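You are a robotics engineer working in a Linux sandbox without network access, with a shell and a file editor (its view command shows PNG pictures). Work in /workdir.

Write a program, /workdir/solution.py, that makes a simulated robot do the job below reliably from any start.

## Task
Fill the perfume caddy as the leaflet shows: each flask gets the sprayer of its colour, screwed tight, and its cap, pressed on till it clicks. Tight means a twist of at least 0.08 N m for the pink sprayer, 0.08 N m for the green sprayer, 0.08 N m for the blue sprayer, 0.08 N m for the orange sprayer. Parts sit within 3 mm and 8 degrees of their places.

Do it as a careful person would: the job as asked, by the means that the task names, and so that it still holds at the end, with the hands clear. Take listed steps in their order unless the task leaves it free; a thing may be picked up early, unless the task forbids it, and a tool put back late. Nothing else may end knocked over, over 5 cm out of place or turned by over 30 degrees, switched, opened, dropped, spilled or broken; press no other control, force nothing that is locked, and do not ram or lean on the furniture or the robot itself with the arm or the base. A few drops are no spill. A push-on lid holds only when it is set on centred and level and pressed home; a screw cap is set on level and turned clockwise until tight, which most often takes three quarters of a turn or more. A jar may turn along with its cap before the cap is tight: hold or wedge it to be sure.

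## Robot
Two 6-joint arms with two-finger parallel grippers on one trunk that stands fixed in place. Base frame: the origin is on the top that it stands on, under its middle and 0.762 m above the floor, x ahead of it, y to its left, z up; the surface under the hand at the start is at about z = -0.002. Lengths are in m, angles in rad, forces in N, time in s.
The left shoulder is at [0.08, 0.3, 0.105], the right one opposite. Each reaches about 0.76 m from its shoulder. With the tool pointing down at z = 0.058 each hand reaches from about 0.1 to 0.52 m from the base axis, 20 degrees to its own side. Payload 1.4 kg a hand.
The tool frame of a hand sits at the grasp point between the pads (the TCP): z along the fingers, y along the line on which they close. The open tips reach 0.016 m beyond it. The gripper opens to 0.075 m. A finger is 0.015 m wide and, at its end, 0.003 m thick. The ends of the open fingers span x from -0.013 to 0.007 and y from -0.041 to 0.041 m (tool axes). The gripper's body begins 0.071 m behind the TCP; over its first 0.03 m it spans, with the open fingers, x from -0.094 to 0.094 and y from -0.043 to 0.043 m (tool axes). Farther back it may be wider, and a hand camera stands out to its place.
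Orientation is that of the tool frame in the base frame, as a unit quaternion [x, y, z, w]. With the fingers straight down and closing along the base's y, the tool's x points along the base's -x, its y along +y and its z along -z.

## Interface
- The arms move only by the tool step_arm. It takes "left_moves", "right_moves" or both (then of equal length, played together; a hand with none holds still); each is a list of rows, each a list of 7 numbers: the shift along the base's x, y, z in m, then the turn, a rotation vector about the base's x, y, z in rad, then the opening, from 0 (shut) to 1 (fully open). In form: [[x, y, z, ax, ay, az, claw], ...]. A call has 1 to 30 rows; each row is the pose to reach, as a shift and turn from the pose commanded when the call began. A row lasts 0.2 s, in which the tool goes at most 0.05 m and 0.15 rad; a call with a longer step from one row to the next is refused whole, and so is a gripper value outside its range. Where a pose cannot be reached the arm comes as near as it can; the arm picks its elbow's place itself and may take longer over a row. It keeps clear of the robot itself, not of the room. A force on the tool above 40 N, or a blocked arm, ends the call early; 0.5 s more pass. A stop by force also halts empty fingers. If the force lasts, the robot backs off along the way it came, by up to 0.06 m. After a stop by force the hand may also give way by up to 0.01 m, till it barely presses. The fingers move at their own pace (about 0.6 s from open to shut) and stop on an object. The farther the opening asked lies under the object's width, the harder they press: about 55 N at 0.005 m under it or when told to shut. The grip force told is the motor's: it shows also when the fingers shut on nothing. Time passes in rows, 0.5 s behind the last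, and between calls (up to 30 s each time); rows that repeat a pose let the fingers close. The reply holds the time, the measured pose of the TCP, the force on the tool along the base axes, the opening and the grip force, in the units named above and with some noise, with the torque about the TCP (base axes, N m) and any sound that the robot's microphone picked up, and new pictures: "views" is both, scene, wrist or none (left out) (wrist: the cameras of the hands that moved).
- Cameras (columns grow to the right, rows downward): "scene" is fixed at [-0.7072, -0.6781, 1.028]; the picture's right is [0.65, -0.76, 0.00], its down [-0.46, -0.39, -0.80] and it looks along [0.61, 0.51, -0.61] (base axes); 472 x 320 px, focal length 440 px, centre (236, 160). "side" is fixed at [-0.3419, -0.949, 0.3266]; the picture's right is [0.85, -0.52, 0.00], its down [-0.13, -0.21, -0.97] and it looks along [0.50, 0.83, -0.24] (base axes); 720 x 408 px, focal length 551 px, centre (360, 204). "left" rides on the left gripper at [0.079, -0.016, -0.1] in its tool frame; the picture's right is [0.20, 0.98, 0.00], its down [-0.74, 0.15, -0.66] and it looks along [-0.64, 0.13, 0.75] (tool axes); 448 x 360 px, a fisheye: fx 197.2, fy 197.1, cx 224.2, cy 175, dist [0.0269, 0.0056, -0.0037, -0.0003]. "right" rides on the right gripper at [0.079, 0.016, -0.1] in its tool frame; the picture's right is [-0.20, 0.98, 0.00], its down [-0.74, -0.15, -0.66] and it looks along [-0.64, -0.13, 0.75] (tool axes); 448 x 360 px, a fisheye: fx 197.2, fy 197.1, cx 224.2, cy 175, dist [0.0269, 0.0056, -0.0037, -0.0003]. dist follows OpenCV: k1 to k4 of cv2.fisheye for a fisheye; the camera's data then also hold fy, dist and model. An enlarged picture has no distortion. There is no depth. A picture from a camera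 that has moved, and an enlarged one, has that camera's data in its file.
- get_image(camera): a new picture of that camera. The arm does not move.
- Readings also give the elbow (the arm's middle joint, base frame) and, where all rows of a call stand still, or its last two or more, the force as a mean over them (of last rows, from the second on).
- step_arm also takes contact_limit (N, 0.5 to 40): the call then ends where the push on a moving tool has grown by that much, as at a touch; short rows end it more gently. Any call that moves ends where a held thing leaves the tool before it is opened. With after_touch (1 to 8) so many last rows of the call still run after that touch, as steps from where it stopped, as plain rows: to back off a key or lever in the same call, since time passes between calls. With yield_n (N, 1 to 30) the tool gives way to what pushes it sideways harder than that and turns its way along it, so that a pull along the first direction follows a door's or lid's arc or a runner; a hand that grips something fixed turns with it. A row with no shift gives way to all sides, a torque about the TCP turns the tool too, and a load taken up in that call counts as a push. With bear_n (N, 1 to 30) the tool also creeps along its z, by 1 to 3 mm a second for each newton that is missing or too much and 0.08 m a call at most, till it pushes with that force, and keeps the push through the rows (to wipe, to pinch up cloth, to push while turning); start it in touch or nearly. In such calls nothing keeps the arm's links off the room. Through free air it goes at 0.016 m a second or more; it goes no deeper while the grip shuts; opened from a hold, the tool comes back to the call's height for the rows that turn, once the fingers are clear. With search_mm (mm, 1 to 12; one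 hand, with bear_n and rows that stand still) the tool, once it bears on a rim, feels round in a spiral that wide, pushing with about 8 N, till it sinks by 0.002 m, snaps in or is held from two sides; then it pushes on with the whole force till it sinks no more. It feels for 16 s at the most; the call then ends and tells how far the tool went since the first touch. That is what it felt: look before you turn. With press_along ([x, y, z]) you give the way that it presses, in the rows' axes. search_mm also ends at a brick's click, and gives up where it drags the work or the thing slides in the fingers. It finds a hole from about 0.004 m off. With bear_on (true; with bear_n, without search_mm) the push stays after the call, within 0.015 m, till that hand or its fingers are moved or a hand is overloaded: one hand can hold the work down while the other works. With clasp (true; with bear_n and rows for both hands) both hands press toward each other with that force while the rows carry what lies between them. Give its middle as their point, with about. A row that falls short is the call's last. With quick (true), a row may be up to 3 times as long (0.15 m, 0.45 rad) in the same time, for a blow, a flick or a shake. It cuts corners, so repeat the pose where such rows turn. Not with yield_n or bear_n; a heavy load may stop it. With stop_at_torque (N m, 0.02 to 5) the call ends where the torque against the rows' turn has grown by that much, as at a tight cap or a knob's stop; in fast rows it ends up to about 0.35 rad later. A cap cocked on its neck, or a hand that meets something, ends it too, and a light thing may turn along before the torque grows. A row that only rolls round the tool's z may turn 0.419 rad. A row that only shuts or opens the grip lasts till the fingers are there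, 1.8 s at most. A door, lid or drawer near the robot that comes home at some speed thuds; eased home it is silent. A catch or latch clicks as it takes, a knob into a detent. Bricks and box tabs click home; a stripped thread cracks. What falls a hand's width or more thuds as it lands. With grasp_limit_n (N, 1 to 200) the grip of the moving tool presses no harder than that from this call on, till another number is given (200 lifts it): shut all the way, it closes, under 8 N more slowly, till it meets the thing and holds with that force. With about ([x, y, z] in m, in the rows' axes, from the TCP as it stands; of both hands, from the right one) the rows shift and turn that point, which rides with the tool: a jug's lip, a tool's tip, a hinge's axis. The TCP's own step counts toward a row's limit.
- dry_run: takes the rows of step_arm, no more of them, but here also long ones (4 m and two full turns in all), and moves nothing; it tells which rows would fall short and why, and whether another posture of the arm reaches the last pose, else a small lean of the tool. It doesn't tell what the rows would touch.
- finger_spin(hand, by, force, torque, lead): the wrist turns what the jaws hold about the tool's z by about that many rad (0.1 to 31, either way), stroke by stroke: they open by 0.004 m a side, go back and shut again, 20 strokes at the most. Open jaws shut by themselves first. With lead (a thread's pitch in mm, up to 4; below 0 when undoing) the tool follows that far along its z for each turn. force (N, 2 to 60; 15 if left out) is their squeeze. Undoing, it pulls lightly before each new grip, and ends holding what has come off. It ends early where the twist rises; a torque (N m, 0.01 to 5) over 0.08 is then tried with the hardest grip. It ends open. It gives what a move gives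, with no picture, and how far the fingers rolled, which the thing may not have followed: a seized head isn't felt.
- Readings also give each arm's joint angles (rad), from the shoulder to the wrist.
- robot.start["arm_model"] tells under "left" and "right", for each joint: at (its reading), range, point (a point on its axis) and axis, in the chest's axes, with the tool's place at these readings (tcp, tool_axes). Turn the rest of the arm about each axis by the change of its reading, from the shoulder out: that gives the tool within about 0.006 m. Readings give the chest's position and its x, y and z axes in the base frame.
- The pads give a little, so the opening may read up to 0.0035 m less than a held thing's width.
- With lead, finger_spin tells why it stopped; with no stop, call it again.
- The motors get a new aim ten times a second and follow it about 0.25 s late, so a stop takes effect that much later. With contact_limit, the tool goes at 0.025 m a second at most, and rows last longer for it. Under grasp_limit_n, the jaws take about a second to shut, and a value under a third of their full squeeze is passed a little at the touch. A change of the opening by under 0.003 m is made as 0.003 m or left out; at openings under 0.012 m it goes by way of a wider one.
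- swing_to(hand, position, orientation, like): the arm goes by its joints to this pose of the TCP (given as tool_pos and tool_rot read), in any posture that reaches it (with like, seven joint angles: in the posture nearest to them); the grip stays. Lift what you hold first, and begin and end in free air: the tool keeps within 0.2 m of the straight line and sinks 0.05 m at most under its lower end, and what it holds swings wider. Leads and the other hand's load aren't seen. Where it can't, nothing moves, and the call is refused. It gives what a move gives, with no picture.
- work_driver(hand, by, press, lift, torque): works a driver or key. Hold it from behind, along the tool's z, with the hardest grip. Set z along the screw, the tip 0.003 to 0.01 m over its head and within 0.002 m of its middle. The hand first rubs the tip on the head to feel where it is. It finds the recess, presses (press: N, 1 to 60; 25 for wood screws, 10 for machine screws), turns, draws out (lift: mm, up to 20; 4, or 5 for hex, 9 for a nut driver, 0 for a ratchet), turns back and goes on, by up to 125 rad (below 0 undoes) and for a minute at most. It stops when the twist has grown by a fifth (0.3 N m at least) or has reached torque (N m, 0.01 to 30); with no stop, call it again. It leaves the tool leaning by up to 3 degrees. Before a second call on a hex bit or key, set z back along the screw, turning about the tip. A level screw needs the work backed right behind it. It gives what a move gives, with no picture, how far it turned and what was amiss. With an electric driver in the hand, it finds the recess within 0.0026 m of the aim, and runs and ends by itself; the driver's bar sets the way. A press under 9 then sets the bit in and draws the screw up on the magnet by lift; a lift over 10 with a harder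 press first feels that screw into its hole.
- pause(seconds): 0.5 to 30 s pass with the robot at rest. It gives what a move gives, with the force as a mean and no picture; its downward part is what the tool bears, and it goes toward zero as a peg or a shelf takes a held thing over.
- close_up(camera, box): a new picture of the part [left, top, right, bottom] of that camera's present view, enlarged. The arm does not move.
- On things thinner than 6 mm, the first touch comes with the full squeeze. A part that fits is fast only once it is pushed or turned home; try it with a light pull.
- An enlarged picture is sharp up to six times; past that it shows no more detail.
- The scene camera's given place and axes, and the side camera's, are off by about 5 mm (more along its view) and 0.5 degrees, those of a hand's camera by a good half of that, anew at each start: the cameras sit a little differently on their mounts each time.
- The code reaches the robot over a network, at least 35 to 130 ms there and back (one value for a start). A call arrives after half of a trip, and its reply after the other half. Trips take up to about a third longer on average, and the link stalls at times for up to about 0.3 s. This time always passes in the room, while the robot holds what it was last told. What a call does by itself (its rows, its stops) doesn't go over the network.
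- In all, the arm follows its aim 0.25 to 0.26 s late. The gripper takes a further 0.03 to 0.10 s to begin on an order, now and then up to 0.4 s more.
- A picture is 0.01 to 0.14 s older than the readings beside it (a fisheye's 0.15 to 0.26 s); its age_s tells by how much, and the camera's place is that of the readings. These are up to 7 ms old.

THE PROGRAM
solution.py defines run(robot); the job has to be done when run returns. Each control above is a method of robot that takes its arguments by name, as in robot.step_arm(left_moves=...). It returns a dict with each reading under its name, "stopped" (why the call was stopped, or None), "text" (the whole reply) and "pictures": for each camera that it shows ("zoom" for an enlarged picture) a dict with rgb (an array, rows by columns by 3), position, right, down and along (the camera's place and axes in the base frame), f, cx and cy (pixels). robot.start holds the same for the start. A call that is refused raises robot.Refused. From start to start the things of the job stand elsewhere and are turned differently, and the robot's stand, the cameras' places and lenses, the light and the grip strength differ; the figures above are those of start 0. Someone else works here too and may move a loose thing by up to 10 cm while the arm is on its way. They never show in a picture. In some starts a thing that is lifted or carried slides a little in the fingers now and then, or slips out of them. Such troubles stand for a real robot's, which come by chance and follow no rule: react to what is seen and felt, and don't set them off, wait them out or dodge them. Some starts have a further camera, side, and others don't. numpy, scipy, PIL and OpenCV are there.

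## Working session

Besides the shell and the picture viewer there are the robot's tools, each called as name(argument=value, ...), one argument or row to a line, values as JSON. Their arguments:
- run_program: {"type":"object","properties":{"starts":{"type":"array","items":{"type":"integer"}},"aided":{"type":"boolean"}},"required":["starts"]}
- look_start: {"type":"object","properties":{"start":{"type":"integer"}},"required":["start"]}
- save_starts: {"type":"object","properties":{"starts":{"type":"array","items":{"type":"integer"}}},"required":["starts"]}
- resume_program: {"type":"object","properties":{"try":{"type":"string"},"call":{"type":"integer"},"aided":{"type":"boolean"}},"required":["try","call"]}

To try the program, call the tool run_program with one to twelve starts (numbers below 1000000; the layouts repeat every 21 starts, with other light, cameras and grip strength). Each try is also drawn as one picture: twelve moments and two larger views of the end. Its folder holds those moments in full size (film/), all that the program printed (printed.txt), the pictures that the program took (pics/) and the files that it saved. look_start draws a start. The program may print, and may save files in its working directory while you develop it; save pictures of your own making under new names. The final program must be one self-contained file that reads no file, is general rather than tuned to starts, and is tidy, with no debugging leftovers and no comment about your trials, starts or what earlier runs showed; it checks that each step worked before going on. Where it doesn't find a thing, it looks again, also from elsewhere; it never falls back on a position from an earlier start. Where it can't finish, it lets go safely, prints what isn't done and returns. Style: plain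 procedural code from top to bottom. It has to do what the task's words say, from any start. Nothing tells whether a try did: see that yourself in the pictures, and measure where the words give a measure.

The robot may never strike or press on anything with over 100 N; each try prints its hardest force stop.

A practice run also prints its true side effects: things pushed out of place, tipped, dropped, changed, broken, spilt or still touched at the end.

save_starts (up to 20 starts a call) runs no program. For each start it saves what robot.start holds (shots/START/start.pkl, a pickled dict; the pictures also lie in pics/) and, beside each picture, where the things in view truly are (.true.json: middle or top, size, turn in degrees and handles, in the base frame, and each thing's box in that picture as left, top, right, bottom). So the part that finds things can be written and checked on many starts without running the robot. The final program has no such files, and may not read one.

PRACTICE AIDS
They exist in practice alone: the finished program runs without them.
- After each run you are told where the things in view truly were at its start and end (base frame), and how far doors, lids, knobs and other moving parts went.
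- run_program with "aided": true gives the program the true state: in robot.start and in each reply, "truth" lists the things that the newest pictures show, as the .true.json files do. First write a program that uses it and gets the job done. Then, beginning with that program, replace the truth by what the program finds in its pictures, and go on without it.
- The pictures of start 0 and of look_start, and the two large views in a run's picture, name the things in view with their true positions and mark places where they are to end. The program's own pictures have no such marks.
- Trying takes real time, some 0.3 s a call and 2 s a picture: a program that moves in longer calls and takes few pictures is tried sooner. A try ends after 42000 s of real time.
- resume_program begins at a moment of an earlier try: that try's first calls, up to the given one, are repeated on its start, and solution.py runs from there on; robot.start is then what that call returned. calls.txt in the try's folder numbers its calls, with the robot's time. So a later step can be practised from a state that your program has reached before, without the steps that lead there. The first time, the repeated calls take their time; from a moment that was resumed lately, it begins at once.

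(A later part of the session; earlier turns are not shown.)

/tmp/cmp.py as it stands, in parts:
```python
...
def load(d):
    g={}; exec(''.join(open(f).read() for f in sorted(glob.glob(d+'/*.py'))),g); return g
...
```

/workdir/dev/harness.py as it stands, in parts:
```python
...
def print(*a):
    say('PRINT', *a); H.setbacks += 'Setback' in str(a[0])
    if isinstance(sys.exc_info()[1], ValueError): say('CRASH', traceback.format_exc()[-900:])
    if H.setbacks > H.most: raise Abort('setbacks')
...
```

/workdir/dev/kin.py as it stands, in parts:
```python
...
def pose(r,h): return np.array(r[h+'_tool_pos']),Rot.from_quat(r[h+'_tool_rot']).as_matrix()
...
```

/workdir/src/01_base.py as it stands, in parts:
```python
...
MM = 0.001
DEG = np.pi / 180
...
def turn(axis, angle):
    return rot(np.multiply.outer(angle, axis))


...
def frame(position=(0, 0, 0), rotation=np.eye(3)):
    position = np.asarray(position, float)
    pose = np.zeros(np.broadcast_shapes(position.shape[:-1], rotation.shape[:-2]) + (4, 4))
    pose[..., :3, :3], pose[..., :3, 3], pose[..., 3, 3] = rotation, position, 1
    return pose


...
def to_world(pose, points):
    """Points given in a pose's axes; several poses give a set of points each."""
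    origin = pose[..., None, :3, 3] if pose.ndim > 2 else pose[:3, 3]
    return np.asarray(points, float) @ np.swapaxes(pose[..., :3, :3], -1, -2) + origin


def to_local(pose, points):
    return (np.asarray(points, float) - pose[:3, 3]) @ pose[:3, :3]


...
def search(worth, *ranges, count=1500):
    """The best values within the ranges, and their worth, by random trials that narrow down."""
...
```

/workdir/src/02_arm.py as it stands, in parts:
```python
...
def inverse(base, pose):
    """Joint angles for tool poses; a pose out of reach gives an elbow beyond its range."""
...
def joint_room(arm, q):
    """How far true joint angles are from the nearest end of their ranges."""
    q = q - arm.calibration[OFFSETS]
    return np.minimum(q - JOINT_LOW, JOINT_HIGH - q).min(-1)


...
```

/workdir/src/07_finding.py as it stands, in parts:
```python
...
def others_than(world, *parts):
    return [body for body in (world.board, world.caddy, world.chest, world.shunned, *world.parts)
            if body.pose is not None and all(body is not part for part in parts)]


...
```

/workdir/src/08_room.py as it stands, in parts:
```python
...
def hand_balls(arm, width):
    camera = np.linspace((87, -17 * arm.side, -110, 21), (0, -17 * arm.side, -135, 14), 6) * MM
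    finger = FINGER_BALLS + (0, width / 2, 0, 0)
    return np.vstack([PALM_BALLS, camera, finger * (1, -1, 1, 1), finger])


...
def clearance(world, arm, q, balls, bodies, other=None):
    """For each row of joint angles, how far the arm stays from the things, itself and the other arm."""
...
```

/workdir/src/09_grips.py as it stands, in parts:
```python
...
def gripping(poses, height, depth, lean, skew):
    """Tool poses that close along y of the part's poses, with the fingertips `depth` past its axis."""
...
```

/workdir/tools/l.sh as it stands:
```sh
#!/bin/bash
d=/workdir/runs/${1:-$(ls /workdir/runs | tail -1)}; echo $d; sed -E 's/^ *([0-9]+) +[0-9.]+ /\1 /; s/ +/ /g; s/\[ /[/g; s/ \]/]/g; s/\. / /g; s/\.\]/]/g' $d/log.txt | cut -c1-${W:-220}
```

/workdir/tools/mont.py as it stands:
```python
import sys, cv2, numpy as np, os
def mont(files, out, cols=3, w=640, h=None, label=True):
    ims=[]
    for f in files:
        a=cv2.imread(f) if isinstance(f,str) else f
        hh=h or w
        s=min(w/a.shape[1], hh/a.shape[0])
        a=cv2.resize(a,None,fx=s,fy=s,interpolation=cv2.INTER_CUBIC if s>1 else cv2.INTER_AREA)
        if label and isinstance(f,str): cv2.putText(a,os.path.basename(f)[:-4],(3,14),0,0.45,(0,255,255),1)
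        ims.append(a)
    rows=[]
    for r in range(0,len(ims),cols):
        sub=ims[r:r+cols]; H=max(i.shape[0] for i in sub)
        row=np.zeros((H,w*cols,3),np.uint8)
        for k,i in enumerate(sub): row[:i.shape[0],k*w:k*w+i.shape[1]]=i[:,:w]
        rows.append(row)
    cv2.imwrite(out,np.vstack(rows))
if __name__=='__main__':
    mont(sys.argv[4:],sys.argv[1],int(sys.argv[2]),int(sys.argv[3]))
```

```bash
cd /workdir && for s in 48 27; do W=150 tools/l.sh 037_start$s | grep -E "STROKE|LOOSE|SETBACK|pick|check_rig|inspect|!!" | head -62; done
```

```text
144 inspect blue sprayer True 0.55 [-110 112.7 31.2] tilt 0.9 head 90 mid [-109.9 112.5 15.2] TRUE@144 [-109.5 113.5 15.5] tilt 0 yaw 175.0
144 pick right worth -6 w22 h0 tilt 32 slope 1 pitch -32 way [1 -0.2 72.5]
155 LOOSE tool axes [8.4 -1.5 -5.2 -1.7 -9.9 0.1 -5.2 0.8 -8.5] part in tool [1.2 0 11.1]
163 STROKE w 20.6>20.8 [-109.3 113.6 31.2] [-108 116.9 33.1] F [-10 -2 0] M 0.02 T [-108 114 14] 0 -159.0 o [-84 78] 
171 STROKE w 20.8>19.9 [-109.9 114.2 29.6] [-109 118.2 31.5] F [2 0 0] M 0.20 T [-107 115 14] 0 -177.0 o [-83 78] 
179 STROKE w 20.3>20.8 [-110.7 114.8 30.4] [-108.3 118.3 32.8] F [-12 -3 -5] M 0.02 T [-107 115 14] 0 -159.0 o [-83 79] 
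187 STROKE w 20.8>19.9 [-109.4 116.1 30.1] [-107.7 119.7 31.5] F [1 0 -2] M 0.13 T [-107 116 14] 0 -176.0 o [-83 79] 
192 STROKE w 20.3>20.8 [-109.4 116.3 30.6] [-107.8 119.5 33.5] F [-8 -2 -1] M 0.17 T [-107 116 14] 0 -160.0 o [-83 79] 
200 STROKE w 20.8>19.9 [-110 116.3 30] [-107.6 120.6 31] F [-2 -0 -0] M 0.22 T [-107 117 14] 0 -177.0 o [-83 79] 
208 STROKE w 20.3>20.8 [-110.5 117.4 30.4] [-107.8 120.5 33.2] F [-11 -4 -5] M 0.05 T [-106 117 14] 0 -159.0 o [-83 79] 
216 STROKE w 20.8>19.9 [-111 117.1 29.8] [-107.9 121.6 31.7] F [5 2 0] M 0.18 T [-106 118 14] 1 -177.0 o [-83 80] 
224 STROKE w 20.3>20.8 [-110.4 117.6 29.9] [-107.2 120.8 32.6] F [-8 -2 -6] M 0.06 T [-106 118 14] 0 -160.0 o [-82 80] 
232 STROKE w 20.7>19.9 [-110.6 117.5 29] [-107.4 122.2 31.2] F [-0 -0 -2] M 0.15 T [-106 118 14] 0 -177.0 o [-82 80] 
240 STROKE w 20.3>20.8 [-109.3 118 29.9] [-106.9 121.6 32.5] F [-8 -1 -4] M 0.06 T [-106 118 14] 0 -160.0 o [-82 80] 
247 !! step_arm None the right forearm leant on something, up to 5 N
248 STROKE w 20.8>19.9 [-110.8 119 30] [-108.5 123.8 32.7] F [4 1 -2] M 0.19 T [-105 119 14] 0 -176.0 o [-81 80] the arm leant on something
250 SETBACK in work_loose : the blue sprayer is stuck
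265 NOTE check_rig [1.8 -3.7 0][-0 0 -0.3] [1.8 -3.7 0][-0 0 -0.3] TRUE@265 [3 2 -10.5] tilt 0 yaw -90.0
274 inspect blue sprayer True 0.58 [-104.7 119.2 30.6] tilt 1.8 head 89 mid [-104.8 118.8 14.6] TRUE@274 [-105.4 119.4 14.5] tilt 1 yaw -175.0
274 pick right worth -10 w22 h1 tilt 25 slope 1 pitch 26 way [0.4 0.5 61.2]
286 LOOSE tool axes [5.2 7.5 4.2 8.2 -5.7 0.1 2.5 3.4 -9.1] part in tool [0.7 0 11.5]
294 STROKE w 20.8>20.3 [-104.2 119.7 29.9] [-103.9 122.3 31.6] F [2 8 -3] M 0.01 T [-105 119 14] 1 -175.0 o [-81 80] 
302 STROKE w 20.3>20.8 [-106.2 119.9 30.3] [-103.2 123.6 35.6] F [-8 -6 -5] M 0.02 T [-105 119 14] 1 170.0 o [-81 80] 
310 STROKE w 20.8>19.9 [-104.7 120.1 30.4] [-103.8 124.3 32.9] F [3 9 -0] M 0.02 T [-106 120 14] 2 -178.0 o [-82 80] 
315 STROKE w 20.3>20.8 [-105.4 120.6 31] [-103.6 124.3 35.3] F [-8 -4 -4] M -0.01 T [-106 120 14] 1 171.0 o [-82 80] 
323 STROKE w 20.8>19.9 [-105.7 121.3 30.4] [-105.4 124.3 32.6] F [3 11 -1] M 0.01 T [-107 120 14] 2 -178.0 o [-83 80] 
330 STROKE w 20.3>20.8 [-105.6 122.3 30.3] [-103.2 125.2 32.7] F [-6 -3 0] M 0.16 T [-107 120 16] 1 171.0 o [-83 80] 
338 STROKE w 20.8>20.3 [-105.1 122.7 30.5] [-103.2 128.5 32.4] F [2 8 0] M 0.00 T [-108 120 16] 2 -178.0 o [-84 80] 
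346 STROKE w 20.3>20.8 [-105.5 123.7 30.5] [-102 128 36.4] F [-7 -3 -2] M 0.03 T [-108 120 16] 1 171.0 o [-84 80] 
354 STROKE w 20.8>20.3 [-103 124.3 30.4] [-101.9 130.5 33] F [1 6 0] M 0.08 T [-109 118 16] 1 -178.0 o [-85 79] 
362 STROKE w 20.3>20.8 [-105.1 125.3 30.2] [-100.9 129 36.5] F [-6 -2 -2] M 0.06 T [-110 118 16] 2 171.0 o [-85 79] 
367 STROKE w 20.8>20.3 [-103.1 124.2 30.7] [-102.3 130.5 33.8] F [5 10 -2] M 0.01 T [-110 118 16] 1 -179.0 o [-86 79] 
375 STROKE w 20.4>20.8 [-105.9 125 30.6] [-102.5 128.2 36.3] F [-1 4 -3] M 0.20 T [-111 118 17] 2 171.0 o [-86 79] 
383 STROKE w 20.8>20.3 [-104.4 125 30.2] [-102.9 131.7 32.2] F [4 9 -0] M 0.05 T [-111 118 17] 2 -178.0 o [-87 79] 
391 STROKE w 20.6>20.8 [-106 125.7 27.6] [-101.8 129.6 33.8] F [-4 -2 -3] M 0.31 T [-111 118 17] 2 171.0 o [-87 79] 
399 STROKE w 20.8>20.3 [-104.3 125.2 30.7] [-103.7 130.9 32] F [2 7 -2] M 0.00 T [-112 118 17] 2 -178.0 o [-87 79] 
407 STROKE w 20.6>20.8 [-106.1 125.7 29.6] [-102.5 129.2 34] F [-9 -8 -5] M 0.07 T [-112 118 17] 1 171.0 o [-87 79] 
415 STROKE w 20.8>20.3 [-104.3 125.2 28.8] [-103.9 131.4 32.9] F [4 12 -2] M 0.04 T [-112 118 18] 2 -178.0 o [-88 79] 
421 STROKE w 20.4>20.8 [-106.2 126.4 29.5] [-102.7 129.1 33.8] F [-6 -4 -4] M -0.02 T [-112 118 18] 1 170.0 o [-88 79] 
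426 STROKE w 20.8>20.3 [-104.4 124.8 29.4] [-104.2 131.3 31.6] F [3 7 -2] M 0.00 T [-112 118 18] 2 -178.0 o [-88 79] 
434 STROKE w 20.4>20.8 [-106 125.8 29.2] [-102.7 129 35.3] F [-8 -6 -6] M 0.06 T [-112 118 18] 1 171.0 o [-88 79] 
442 STROKE w 20.8>20.3 [-104.7 124.8 27.6] [-102.8 131.7 31.4] F [1 6 -3] M 0.20 T [-111 118 19] 3 -178.0 o [-88 78] 
450 STROKE w 20.3>21.1 [-105 127.2 30.2] [-105.2 128.5 31.1] F [-5 -2 -4] M -0.38 T [-107 122 19] 13 175.0 o [-86 78] 
457 !! step_arm stopped in row 1 (right hand): the held thing left the tool; the commanded pose is now the measured one stopped in row 1 (right hand):
458 STROKE w 20.6>0.0 [-106 124.4 30.4] [-109.7 123.9 30.1] F [-0 -0 0] M -0.02 T [-101 130 22] 24 176.0 o [-85 79] stopped in row 1 (right hand): the
460 SETBACK in work_loose : the blue sprayer is stuck
475 NOTE check_rig [1.8 -3.7 0][-0 0 -0.3] [3 1.8 0][-0 0 -0] TRUE@475 [-1 3 -10.5] tilt 0 yaw -89.0
484 inspect blue sprayer False 0.20 [-98.3 115.7 25.4] tilt 80.7 head -94 mid [-97.2 131.5 22.8] TRUE@484 [-96 150.3 19.5] tilt 60 yaw -176.0
517 inspect blue sprayer True 0.51 [-92.3 164.9 28.3] tilt 59.5 head 74 mid [-96.2 151.6 20.1] TRUE@517 [-96 150.3 19.5] tilt 60 yaw -176.0
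517 pick right worth -25 w22 h2 tilt 38 slope 9 pitch 96 way [0.6 9.4 57.3]
561 NOTE check_rig [-29.1 -10 0][0 0 0.1] [-27.9 -4.5 0][-0 0 0.3] TRUE@561 [3.6 -28.1 -10.5] tilt 0 yaw -89.0
570 inspect blue sprayer False 0.16 [-90.3 159.4 25.7] tilt 74.8 head -33 mid [-103.3 167.8 21.5] TRUE@570 [-90.4 123.2 12.5] tilt 71 yaw -167.0
599 inspect blue sprayer True 0.55 [-86.1 137.9 18.5] tilt 70.8 head 75 mid [-90 123.3 13.3] TRUE@599 [-90.4 123.2 12.5] tilt 71 yaw -167.0
599 pick right worth -23 w22 h-3 tilt 54 slope -4 pitch -124 way [0.2 4.2 58.4]
609 SETBACK in take : the fingers didn't close on the blue sprayer as planned
145 inspect blue sprayer True 0.52 [-110 112.7 31] tilt 1.0 head 93 mid [-109.8 112.5 15] TRUE@145 [-109.3 113.6 14.5] tilt 0 yaw 175.0
145 pick left worth -6 w22 h1 tilt 31 slope -1 pitch -30 way [1.1 0.1 74.7]
159 LOOSE tool axes [-8.5 -0.9 -5.1 -1 10 -0.2 5.1 0.4 -8.6] part in tool [1.3 0 11.5]
167 STROKE w 20.8>20.5 [-108.9 113.6 31.1] [-110.9 116.9 34.3] F [3 -1 1] M 0.02 T [-109 116 14] 1 -144.0 o [-85 78] 
175 STROKE w 20.3>20.3 [-109.8 112.4 29.6] [-111.1 116.5 34] F [-6 2 -3] M 0.07 T [-110 116 14] 0 -175.0 o [-86 78] 
183 STROKE w 20.8>20.8 [-107.7 113.3 31.1] [-110.1 117.8 36.2] F [-0 -1 -2] M 0.09 T [-111 117 14] 1 -144.0 o [-87 78] 
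188 STROKE w 20.3>20.3 [-109 114.2 30.9] [-109.6 116.8 36.4] F [-8 6 -3] M 0.08 T [-111 117 14] 1 -175.0 o [-87 78] 
196 STROKE w 21.3>20.0 [-107 114.8 30.2] [-108.8 119.7 34.2] F [3 -3 -3] M 0.16 T [-112 117 14] 0 -144.0 o [-88 79] 
204 STROKE w 20.0>20.3 [-109.5 115.2 29] [-109.9 117.1 34] F [-9 6 -4] M 0.10 T [-112 118 14] 0 -174.0 o [-88 79] 
212 STROKE w 20.8>20.3 [-109.1 114.8 28.5] [-109.9 119.9 33.1] F [4 -2 -1] M 0.01 T [-112 118 14] 0 -144.0 o [-88 79] 
220 STROKE w 20.0>20.3 [-107.9 116.1 31.7] [-109.3 118 36.2] F [-8 7 -2] M 0.00 T [-112 118 15] 0 -174.0 o [-89 79] 
228 STROKE w 20.3>20.0 [-107.4 115.5 31.8] [-108.4 120.9 36.2] F [8 -6 -0] M 0.17 T [-114 119 14] 0 -144.0 o [-90 79] 
236 STROKE w 20.3>20.3 [-109 117.3 28.4] [-110.3 119.2 33.4] F [-9 5 -5] M 0.09 T [-114 119 14] 0 -174.0 o [-90 79] 
244 STROKE w 20.0>20.0 [-107.7 116.2 30] [-109.3 121.9 34.4] F [4 -2 -1] M 0.20 T [-115 120 14] 0 -144.0 o [-91 79] 
252 STROKE w 20.0>20.0 [-108.4 118.7 28.4] [-109.6 119.3 33.9] F [-4 2 -4] M 0.20 T [-115 120 14] 0 -174.0 o [-91 79] 
258 !! step_arm stopped in row 2 (left hand): the held thing left the tool; the commanded pose is now the measured one stopped in row 2 (left hand): t
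260 STROKE w 0.0>0.0 [-93.8 116.1 36.3] [-96.6 145.3 55.4] F [7 -5 2] M -0.06 T [-116 120 14] 4 176.0 o [-92 80] 
262 SETBACK in work_loose : the blue sprayer is stuck
281 NOTE check_rig [2.7 6.8 0][0 -0 0.4] [2.7 6.8 0][0 -0 0.4] TRUE@281 [-7 3.1 -10.5] tilt 0 yaw -89.0
292 inspect blue sprayer True 0.53 [-115.8 120.9 30.6] tilt 4.4 head 93 mid [-115.7 119.7 14.7] TRUE@292 [-116.2 119.7 14.5] tilt 4 yaw 176.0
292 pick right worth -11 w22 h1 tilt 24 slope 2 pitch 28 way [1.1 2.2 61]
304 LOOSE tool axes [4.1 8.2 4.1 8.9 -4.6 0.4 2.2 3.5 -9.1] part in tool [0.7 0 12]
312 STROKE w 20.3>20.8 [-117.4 122.1 29.4] [-114.6 126.6 29.4] F [-1 5 -2] M 0.13 T [-114 127 13] 14 -174.0 o [-90 82] 
320 STROKE w 0.0>0.0 [-117.3 118.2 29] [-110.5 138.1 55.4] F [-2 -2 -0] M 0.03 T [-113 131 13] 23 -173.0 o [-89 84] 
322 SETBACK in work_loose : the blue sprayer is stuck
338 NOTE check_rig [6.3 5.3 0][0 0 0.3] [6.3 5.3 0][0 0 0.3] TRUE@338 [-4.9 6.1 -10.5] tilt 0 yaw -89.0
354 inspect blue sprayer True 0.44 [-111.3 136 28.1] tilt 24.4 head 75 mid [-112.9 129.6 13.5] TRUE@354 [-113.1 130.7 13.5] tilt 24 yaw -173.0
354 pick right worth -17 w22 h3 tilt 55 slope 0 pitch -79 way [-0.1 -0.4 69.5]
367 !! step_arm stopped in row 6 (right hand): the held thing left the tool; the commanded pose is now the measured one stopped in row 6 (right hand):
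367 SETBACK in take : the blue sprayer didn't come up with the hand
```

```bash
cd /workdir && for s in 69 90; do W=130 tools/l.sh 037_start$s | grep -E "STROKE|LOOSE|SETBACK|!!|loose" | grep -B3 -A1 -E "LOOSE|SETBACK|loose"; done; cat > /tmp/map.py <<'E'
import glob,pickle,numpy as np,sys
exec(''.join(open(f).read() for f in sorted(glob.glob('src/*.py'))))
def world(n):
    u=pickle.Unpickler(open(n,'rb')); u.persistent_load=lambda _:None; return u.load()
w=world('runs/037_start48/c0134.pkl'); p=w.parts[6]
print(to_local(w.origin,w.chest.pose[:3,3]))
pos=to_world(w.origin,np.array([-108,117,31.])*MM); base=frame(pos,w.origin[:3,:3])
spins=np.arange(-180,180,10)*DEG
print('      ',' '.join('%3d'%round(s/DEG/10) for s in spins))
for arm in w.arms:
  for lean in (-50,-40,-30,-20,-10,0,10,20,30,40):
    tools=gripping(base@frame(rotation=turn(Z,spins)),0*spins+1*MM,5*MM,lean*DEG,0)
    q=inverse(arm.base,tools); jr=joint_room(arm,q); b=hand_balls(arm,.032)
    big=clearance(w,arm,q,b[b[:,2]<-.01],others_than(w,p))/MM
    print(arm.name[0],'%4d'%lean,' '.join('  .' if j<.06 else '%3d'%c for j,c in zip(jr,big)))
E
python3 /tmp/map.py
```

```text
157 LOOSE tool axes [-8.5 -0.8 -5.1 -0.9 10 -0.2 5.1 0.3 -8.6] part in tool [1.2 -0 11.8]
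165 STROKE w 20.7>20.4 [-110.9 114 31.2] [-110.7 117.1 34.5] F [4 -3 -2] M 0.14 T [-110 115 14] 1 -175.0 o [-85 78] 
--
282 STROKE w 20.4>20.0 [-108.8 119.9 29.9] [-111.1 120.1 33.9] F [-9 5 -4] M 0.01 T [-117 120 14] 0 149.0 o [-93 80] 
289 !! step_arm stopped in row 9 (left hand): the held thing left the tool; the commanded pose is now the measured one stopped in 
290 STROKE w 20.0>0.0 [-106.9 117.7 31.3] [-91.3 142.9 57.7] F [-0 0 0] M 0.01 T [-118 121 14] 3 156.0 o [-94 81] stopped in row 9
292 SETBACK in work_loose : the blue sprayer is stuck
333 LOOSE tool axes [4 8 4.4 8.9 -4.6 0.3 2.3 3.7 -9] part in tool [0.7 0 11.3]
341 STROKE w 21.1>20.4 [-119 119.6 32.3] [-117.7 122.7 32.5] F [1 4 -3] M 0.22 T [-119 121 14] 4 156.0 o [-95 81] 
--
396 STROKE w 20.0>19.6 [-119 122.5 29.5] [-119.4 125.7 31.4] F [-5 -2 -4] M -0.17 T [-116 127 14] 14 145.0 o [-93 86] 
400 !! step_arm stopped in row 2 (right hand): the held thing left the tool; the commanded pose is now the measured one stopped in
402 STROKE w 0.0>0.0 [-122 122.1 30.3] [-113.4 145.2 56.7] F [3 4 1] M -0.03 T [-112 131 12] 24 113.0 o [-90 86] 
404 SETBACK in work_loose : the blue sprayer is stuck
451 !! step_arm stopped in row 6 (right hand): the held thing left the tool; the commanded pose is now the measured one stopped in
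451 SETBACK in take : the blue sprayer didn't come up with the hand
156 LOOSE tool axes [8.5 -1.8 -5 -2 -9.8 0.1 -4.9 0.9 -8.6] part in tool [1.4 -0 10.6]
164 STROKE w 20.3>20.7 [-111.2 113.2 30.9] [-108.9 116.9 34] F [-5 0 -6] M 0.05 T [-109 115 15] 0 -161.0 o [-84 78] 
--
326 STROKE w 20.5>20.9 [-109.3 119.9 30.8] [-105.8 122.4 34.8] F [-5 -0 -7] M -0.01 T [-103 121 15] 0 -162.0 o [-80 80] 
330 !! step_arm stopped in row 2 (right hand): the held thing left the tool; the commanded pose is now the measured one stopped in
332 STROKE w 0.0>0.0 [-115.4 115.8 31.4] [-110.7 146.1 51.7] F [5 1 2] M 0.07 T [-98 126 15] 19 -174.0 o [-76 79] 
334 SETBACK in work_loose : the blue sprayer is stuck
[-0.17645819  0.19029898  0.00040539]
       -18 -17 -16 -15 -14 -13 -12 -11 -10  -9  -8  -7  -6  -5  -4  -3  -2  -1   0   1   2   3   4   5   6   7   8   9  10  11  12  13  14  15  16  17
l  -50   .   .   .   .   .   .   .   .   .   .   .   .   .   .   . -64 -41 -17  -7   3   7   7   9  11  14  -2  -6   0  -9 -14  -9   .   .   .   .   .
l  -40   .   .   .   .   .   .   .   .   .   .   .   .   .   .   . -41 -24  -7   0   4   1   0  -1  -1   0   1  -2   6  -5  -8   0   .   .   .   .   .
l  -30   .   .   .   .   .   .   .   .   .   .   .   .   .   .   . -20  -9   0   1   1  -3  -6  -8  -9  -9  -8  -7  -5  -7  -8  -9   .   .   .   .   .
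l  -20   .   .   .   .   .   .   .   .   .   .   .   .   .   .   .   .   3   2   1  -2  -6 -10 -13 -14 -14 -12  -9  -4  -9 -12 -14   .   .   .   .   .
l  -10   .   .   .   .   .   .   .   .   .   .   .   .   .   .   .   .   .   .   .   .   .   .   .   .   .   .   .   .   .   .   .   .   .   .   .   .
l    0   .   .   .   .   .   .   .   .   .   .   . -32   .   .   .   .   .   .   .   .   .   .   .   .   .   .   .   .   .   .   .   .   .   . -13   .
l   10   .   .   .   .   .   .   .   .   .   .   .  -7  -1   .   .   .   .   .   .   .   .   .   .   .   .   .   .   .   .   .   .   .   . -40 -28   .
l   20   .   .   .   .   .   .   .   .   .   .   .  -2   5   .   .   .   .   .   .   .   .   .   .   .   .   .   .   .   .   .   .   .   . -61 -45 -27
l   30   .   .   .   .   .   .   .   .   .   .   .  -6  -6   .   .   .   .   .   .   .   .   .   .   .   .   .   .   .   .   .   .   .   . -73 -63 -40
l   40   .   .   .   .   .   .   .   .   .   . -16 -20 -15   .   .   .   .   .   .   .   .   .   .   .   .   .   .   .   .   .   .   .   . -68 -55 -55
r  -50  -7 -32 -55   .   .   .   .   .   .   .   .   .   .   .   .   .   .   .   .   .   .   .   .  11  14  18   1  -6  -3  -5 -16  -5 -15  -5   7   7
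r  -40  -1 -19 -36   .   .   .   .   .   .   .   .   .   .   .   .   .   .   .   .   .   .   .   .  -1   0   1   5  -2   1   0 -10  -1  -1  -1   1   4
r  -30   1  -8 -19   .   .   .   .   .   .   .   .   .   .   .   .   .   .   .   .   .   .   .   .  -9  -9  -8  -7  -5  -7  -8  -9  -9  -8  -6  -3   1
r  -20   1  -1  -5   .   .   .   .   .   .   .   .   .   .   .   .   .   .   .   .   .   .   .   . -14 -14 -12  -9  -4  -9 -12 -14 -14 -13 -11  -7  -2
r  -10   1   3   .   .   .   .   .   .   .   .   .   .   .   .   .   .   .   .   .   .   .   .   . -15 -16 -17 -18 -19 -18 -17 -16 -15 -15 -15 -15  -9
r    0   .   .   .   .   . -14 -24   .   .   .   .   .   .   .   .   .   .   .   . -13 -20   .   .   .   .   .   .   .   .   .   .   .   .   .   .   .
r   10   .   .   .   .  15   6  -1   .   .   .   .   .   .   .   .   .   .   .   . -23 -35   .   .   .   .   .   .   .   .   .   .   .   .   .   .   .
r   20   .   .   .   .  19  16   0 -10   .   .   .   .   .   .   .   .   .   .   . -35 -52   .   .   .   .   .   .   .   .   .   .   .   .   .   .   .
r   30   .   .   .   .  15   8  -6 -15   .   .   .   .   .   .   .   .   .   . -26 -50 -71   .   .   .   .   .   .   .   .   .   .   .   .   .   .   .
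r   40   .   .   .   .  11   7  -8 -17   .   .   .   .   .   .   .   .   .   . -37 -51 -51   .   .   .   .   .   .   .   .   .   .   .   .   .   .   .
```

```bash
cd /workdir && awk '$4=="get_image"||$4=="close_up"{n++; if($1>1940&&$1<2100) printf "%s:%s:%s ", $1,n,substr($4,1,1)}' runs/036_start48/calls.txt; cd runs/036_start48/pics; N=$(awk '$4=="get_image"||$4=="close_up"{n++; if($1>1955&&$1<2085&&$4=="close_up") print n}' ../calls.txt); python3 /workdir/tools/mont.py /tmp/m.png 5 264 $(for n in $N; do sed -n ${n}p /tmp/list; done)
```

```text
1944:720:g 1945:721:c 1954:722:g 1955:723:c 1961:724:g 1962:725:c 1982:726:g 1983:727:c 1988:728:g 1989:729:c 1994:730:g 1995:731:c 2046:732:g 2047:733:c 2051:734:g 2052:735:c 2056:736:g 2057:737:c 2060:738:g 2061:739:c 2064:740:g 2065:741:c 2068:742:g 2069:743:c 2073:744:g 2074:745:c 2079:746:g 2080:747:c 2084:748:g 2085:749:c 2088:750:g 2089:751:c 2093:752:g 2094:753:c 2098:754:g 2099:755:c 
```

View /tmp/m.png

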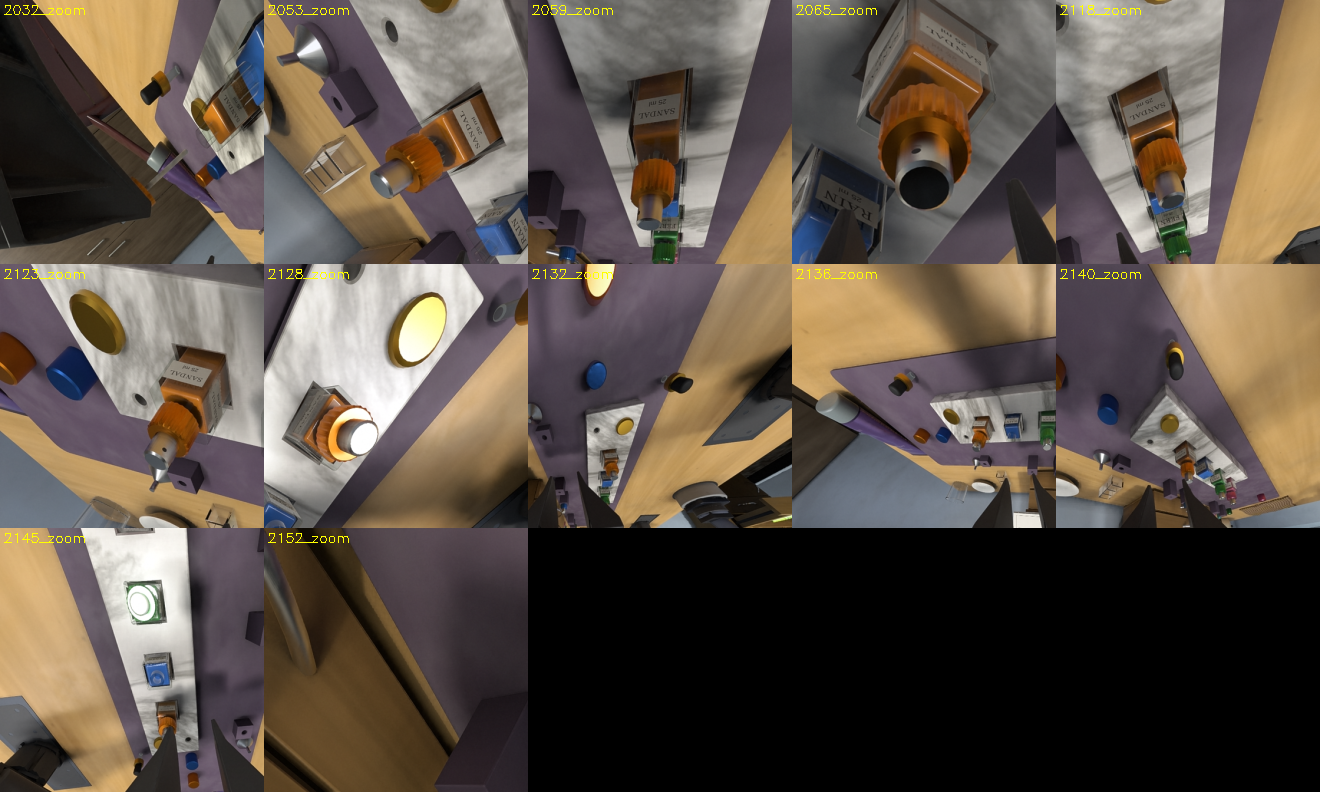

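```bash
cd /workdir
python3 - <<'E'
import re,glob,collections,numpy as np
d=collections.defaultdict(list)
for f in glob.glob('runs/03[1-3]*/log.txt'):
    for l in open(f):
        m=re.search(r'inspect (\w+ )?(\w+) (True|False) ([\d.]+) \[ *(\S+) +(\S+) +(\S+) *\]',l)
        if m:
            z=float(m[7].rstrip(']')); k=m[2]
            st='seat' if z>dict(flask=9,sprayer=40,cap=60,funnel=14,dropper=3)[k] else 'loose'
            if k=='sprayer' and st=='seat': st='down' if z<46.5 else 'up'
            if m[3]=='True' or st!='loose': d[k,st,(m[1] or '')].append(float(m[4]))
for k in sorted(d): print(k,len(d[k]),np.percentile(d[k],[0,10,50]).round(2))
E
```

```text
('cap', 'loose', 'blue ') 21 [0.51 0.58 0.64]
('cap', 'loose', 'green ') 26 [0.36 0.41 0.58]
('cap', 'loose', 'orange ') 21 [0.33 0.56 0.68]
('cap', 'loose', 'pink ') 20 [0.48 0.6  0.65]
('cap', 'seat', 'blue ') 36 [0.45 0.56 0.59]
('cap', 'seat', 'green ') 34 [0.43 0.57 0.59]
('cap', 'seat', 'orange ') 36 [0.48 0.58 0.6 ]
('cap', 'seat', 'pink ') 36 [0.57 0.59 0.61]
('dropper', 'loose', '') 30 [0.46 0.5  0.54]
('dropper', 'seat', '') 34 [0.45 0.52 0.56]
('flask', 'loose', 'blue ') 19 [0.44 0.47 0.51]
('flask', 'loose', 'green ') 19 [0.35 0.45 0.49]
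('flask', 'loose', 'orange ') 21 [0.44 0.47 0.52]
('flask', 'loose', 'pink ') 18 [0.44 0.47 0.51]
('flask', 'seat', 'blue ') 18 [0.46 0.47 0.5 ]
('flask', 'seat', 'green ') 18 [0.48 0.49 0.52]
('flask', 'seat', 'orange ') 19 [0.1  0.45 0.49]
('flask', 'seat', 'pink ') 18 [0.48 0.49 0.52]
('funnel', 'loose', '') 19 [0.36 0.5  0.54]
('funnel', 'seat', '') 36 [0.47 0.52 0.56]
('sprayer', 'down', 'blue ') 18 [0.48 0.51 0.53]
('sprayer', 'down', 'green ') 19 [0.5  0.5  0.52]
('sprayer', 'down', 'orange ') 18 [0.43 0.52 0.56]
('sprayer', 'down', 'pink ') 18 [0.47 0.5  0.52]
('sprayer', 'loose', 'blue ') 29 [0.45 0.48 0.56]
('sprayer', 'loose', 'green ') 32 [0.5  0.52 0.57]
('sprayer', 'loose', 'orange ') 32 [0.48 0.51 0.58]
('sprayer', 'loose', 'pink ') 29 [0.45 0.5  0.57]
('sprayer', 'up', 'blue ') 18 [0.47 0.49 0.51]
('sprayer', 'up', 'green ') 19 [0.13 0.47 0.5 ]
('sprayer', 'up', 'orange ') 18 [0.46 0.49 0.51]
('sprayer', 'up', 'pink ') 18 [0.48 0.48 0.49]
```

```bash
cd /workdir && ls && wc -l src/*.py && diff -r src bak/src_034 && cat tools/b.sh tools/l.sh tools/ev.sh tools/ed.py && cat dev/stuck.py
```

```text
bak
data
dev
old
pics
runs
shots
solution.py
src
start0
tools
   112 src/01_base.py
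   210 src/02_arm.py
    83 src/03_camera.py
   197 src/04_shapes.py
    88 src/05_edges.py
   158 src/06_calibration.py
   226 src/07_finding.py
   177 src/08_room.py
   228 src/09_grips.py
   281 src/10_looking.py
   336 src/11_handling.py
    94 src/12_job.py
  2190 total
#!/bin/bash
cd /workdir; cat src/*.py dev/harness.py "$@" > solution.py; python3 -m pyflakes solution.py 2>/dev/null | head; python3 -c "compile(open('solution.py').read(),'s','exec')"
#!/bin/bash
d=/workdir/runs/${1:-$(ls /workdir/runs | tail -1)}; echo $d; sed -E 's/^ *([0-9]+) +[0-9.]+ /\1 /; s/ +/ /g; s/\[ /[/g; s/ \]/]/g; s/\. / /g; s/\.\]/]/g' $d/log.txt | cut -c1-${W:-220}
#!/bin/bash
cd /workdir/runs; for d in $1_start*; do echo "== $d"; W=${W:-190} ../tools/l.sh $d | grep -E 'SETBACK|MOVED|CRASH|ABORT|FAILED|lower False|!!|inspect .* False|NOTE' | grep -v "torque grew\|None heard: snap$" | head -${N:-12}; done
import sys
def sub(f,a,b,n=1):
    p='/workdir/'+(f if '/' in f else [x for x in __import__('glob').glob('src/*.py',root_dir='/workdir') if x.startswith('src/'+f)][0]); s=open(p).read()
    if s.count(a)!=n: print('!! COUNT',s.count(a),f,a[:70]); return
    open(p,'w').write(s.replace(a,b))
def func(f,name,new):
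    import re
    p='/workdir/'+[x for x in __import__('glob').glob('src/*.py',root_dir='/workdir') if x.startswith('src/'+f)][0]; s=open(p).read()
    m=re.search(r'^def %s\(.*?(?=^\S|\Z)'%name,s[:],re.S|re.M)
    m=re.compile(r'^def %s\(.*?\n(?=\n\n\S|\Z)'%name,re.S|re.M).search(s)
    if not m: print('!! NO FUNC',name); return
    new=new.strip('\n')
    open(p,'w').write(s[:m.start()]+new+'\n'+s[m.end():] if new else s[:m.start()-2]+s[m.end():])


# ---- experiment: go straight to the stuck sprayer
def fill_caddy(world):
    p = world.parts[6]; H.most = 3
    for q in world.parts[:6]:
        ghost = placed(q, seat(world, q)); ghost.kind = ghost.name = 'ghost'; ghost.seated = True; ghost.tries = 99
        world.shunned = make_body('shunned', world.shunned.solids + [solid(to_local(world.shunned.pose, to_world(ghost.pose, s.corners)) / MM, opaque=False, spacing=0) for s in q.solids[:2]], world.shunned.pose)
    robot = world.arms[0].robot
    global follow, set_in
    follow0 = follow
    def follow(arm, path, pace=1., **k):
        inside = sys._getframe(1).f_code.co_name in ('work_loose', 'twist_stroke')
        if inside: w0, t0 = arm.width, rig(p.pose[:3, 3])
        r = follow0(arm, path, pace, **k)
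        if inside:
            robot.get_image(camera=arm.name); t = H.truth[p.name]; o = H.truth['orange sprayer']
            say('STROKE w %.1f>%.1f' % (w0 * 1e3, arm.width * 1e3), t0, rig(p.pose[:3, 3]), 'F', arm.force.round(), 'M %.2f' % arm.torque[2], 'T', rig(np.array(t['centre']) - world.bias).round(), t['tilt'], t['yaw'], 'o', rig(np.array(o['centre']) - world.bias).round()[:2], r or '')
        return r
    def set_in(world, arm): raise Abort('FREE')
    for _ in range(3):
        attempt(world, work_on, p)
watch('work_loose', None, lambda w, arm, goal: say('LOOSE tool axes', (w.origin[:3, :3].T @ goal[:3, :3]).T.ravel() * 10, 'part in tool', (invert(goal) @ arm.held.pose)[:3, 3] * 1e3))
```

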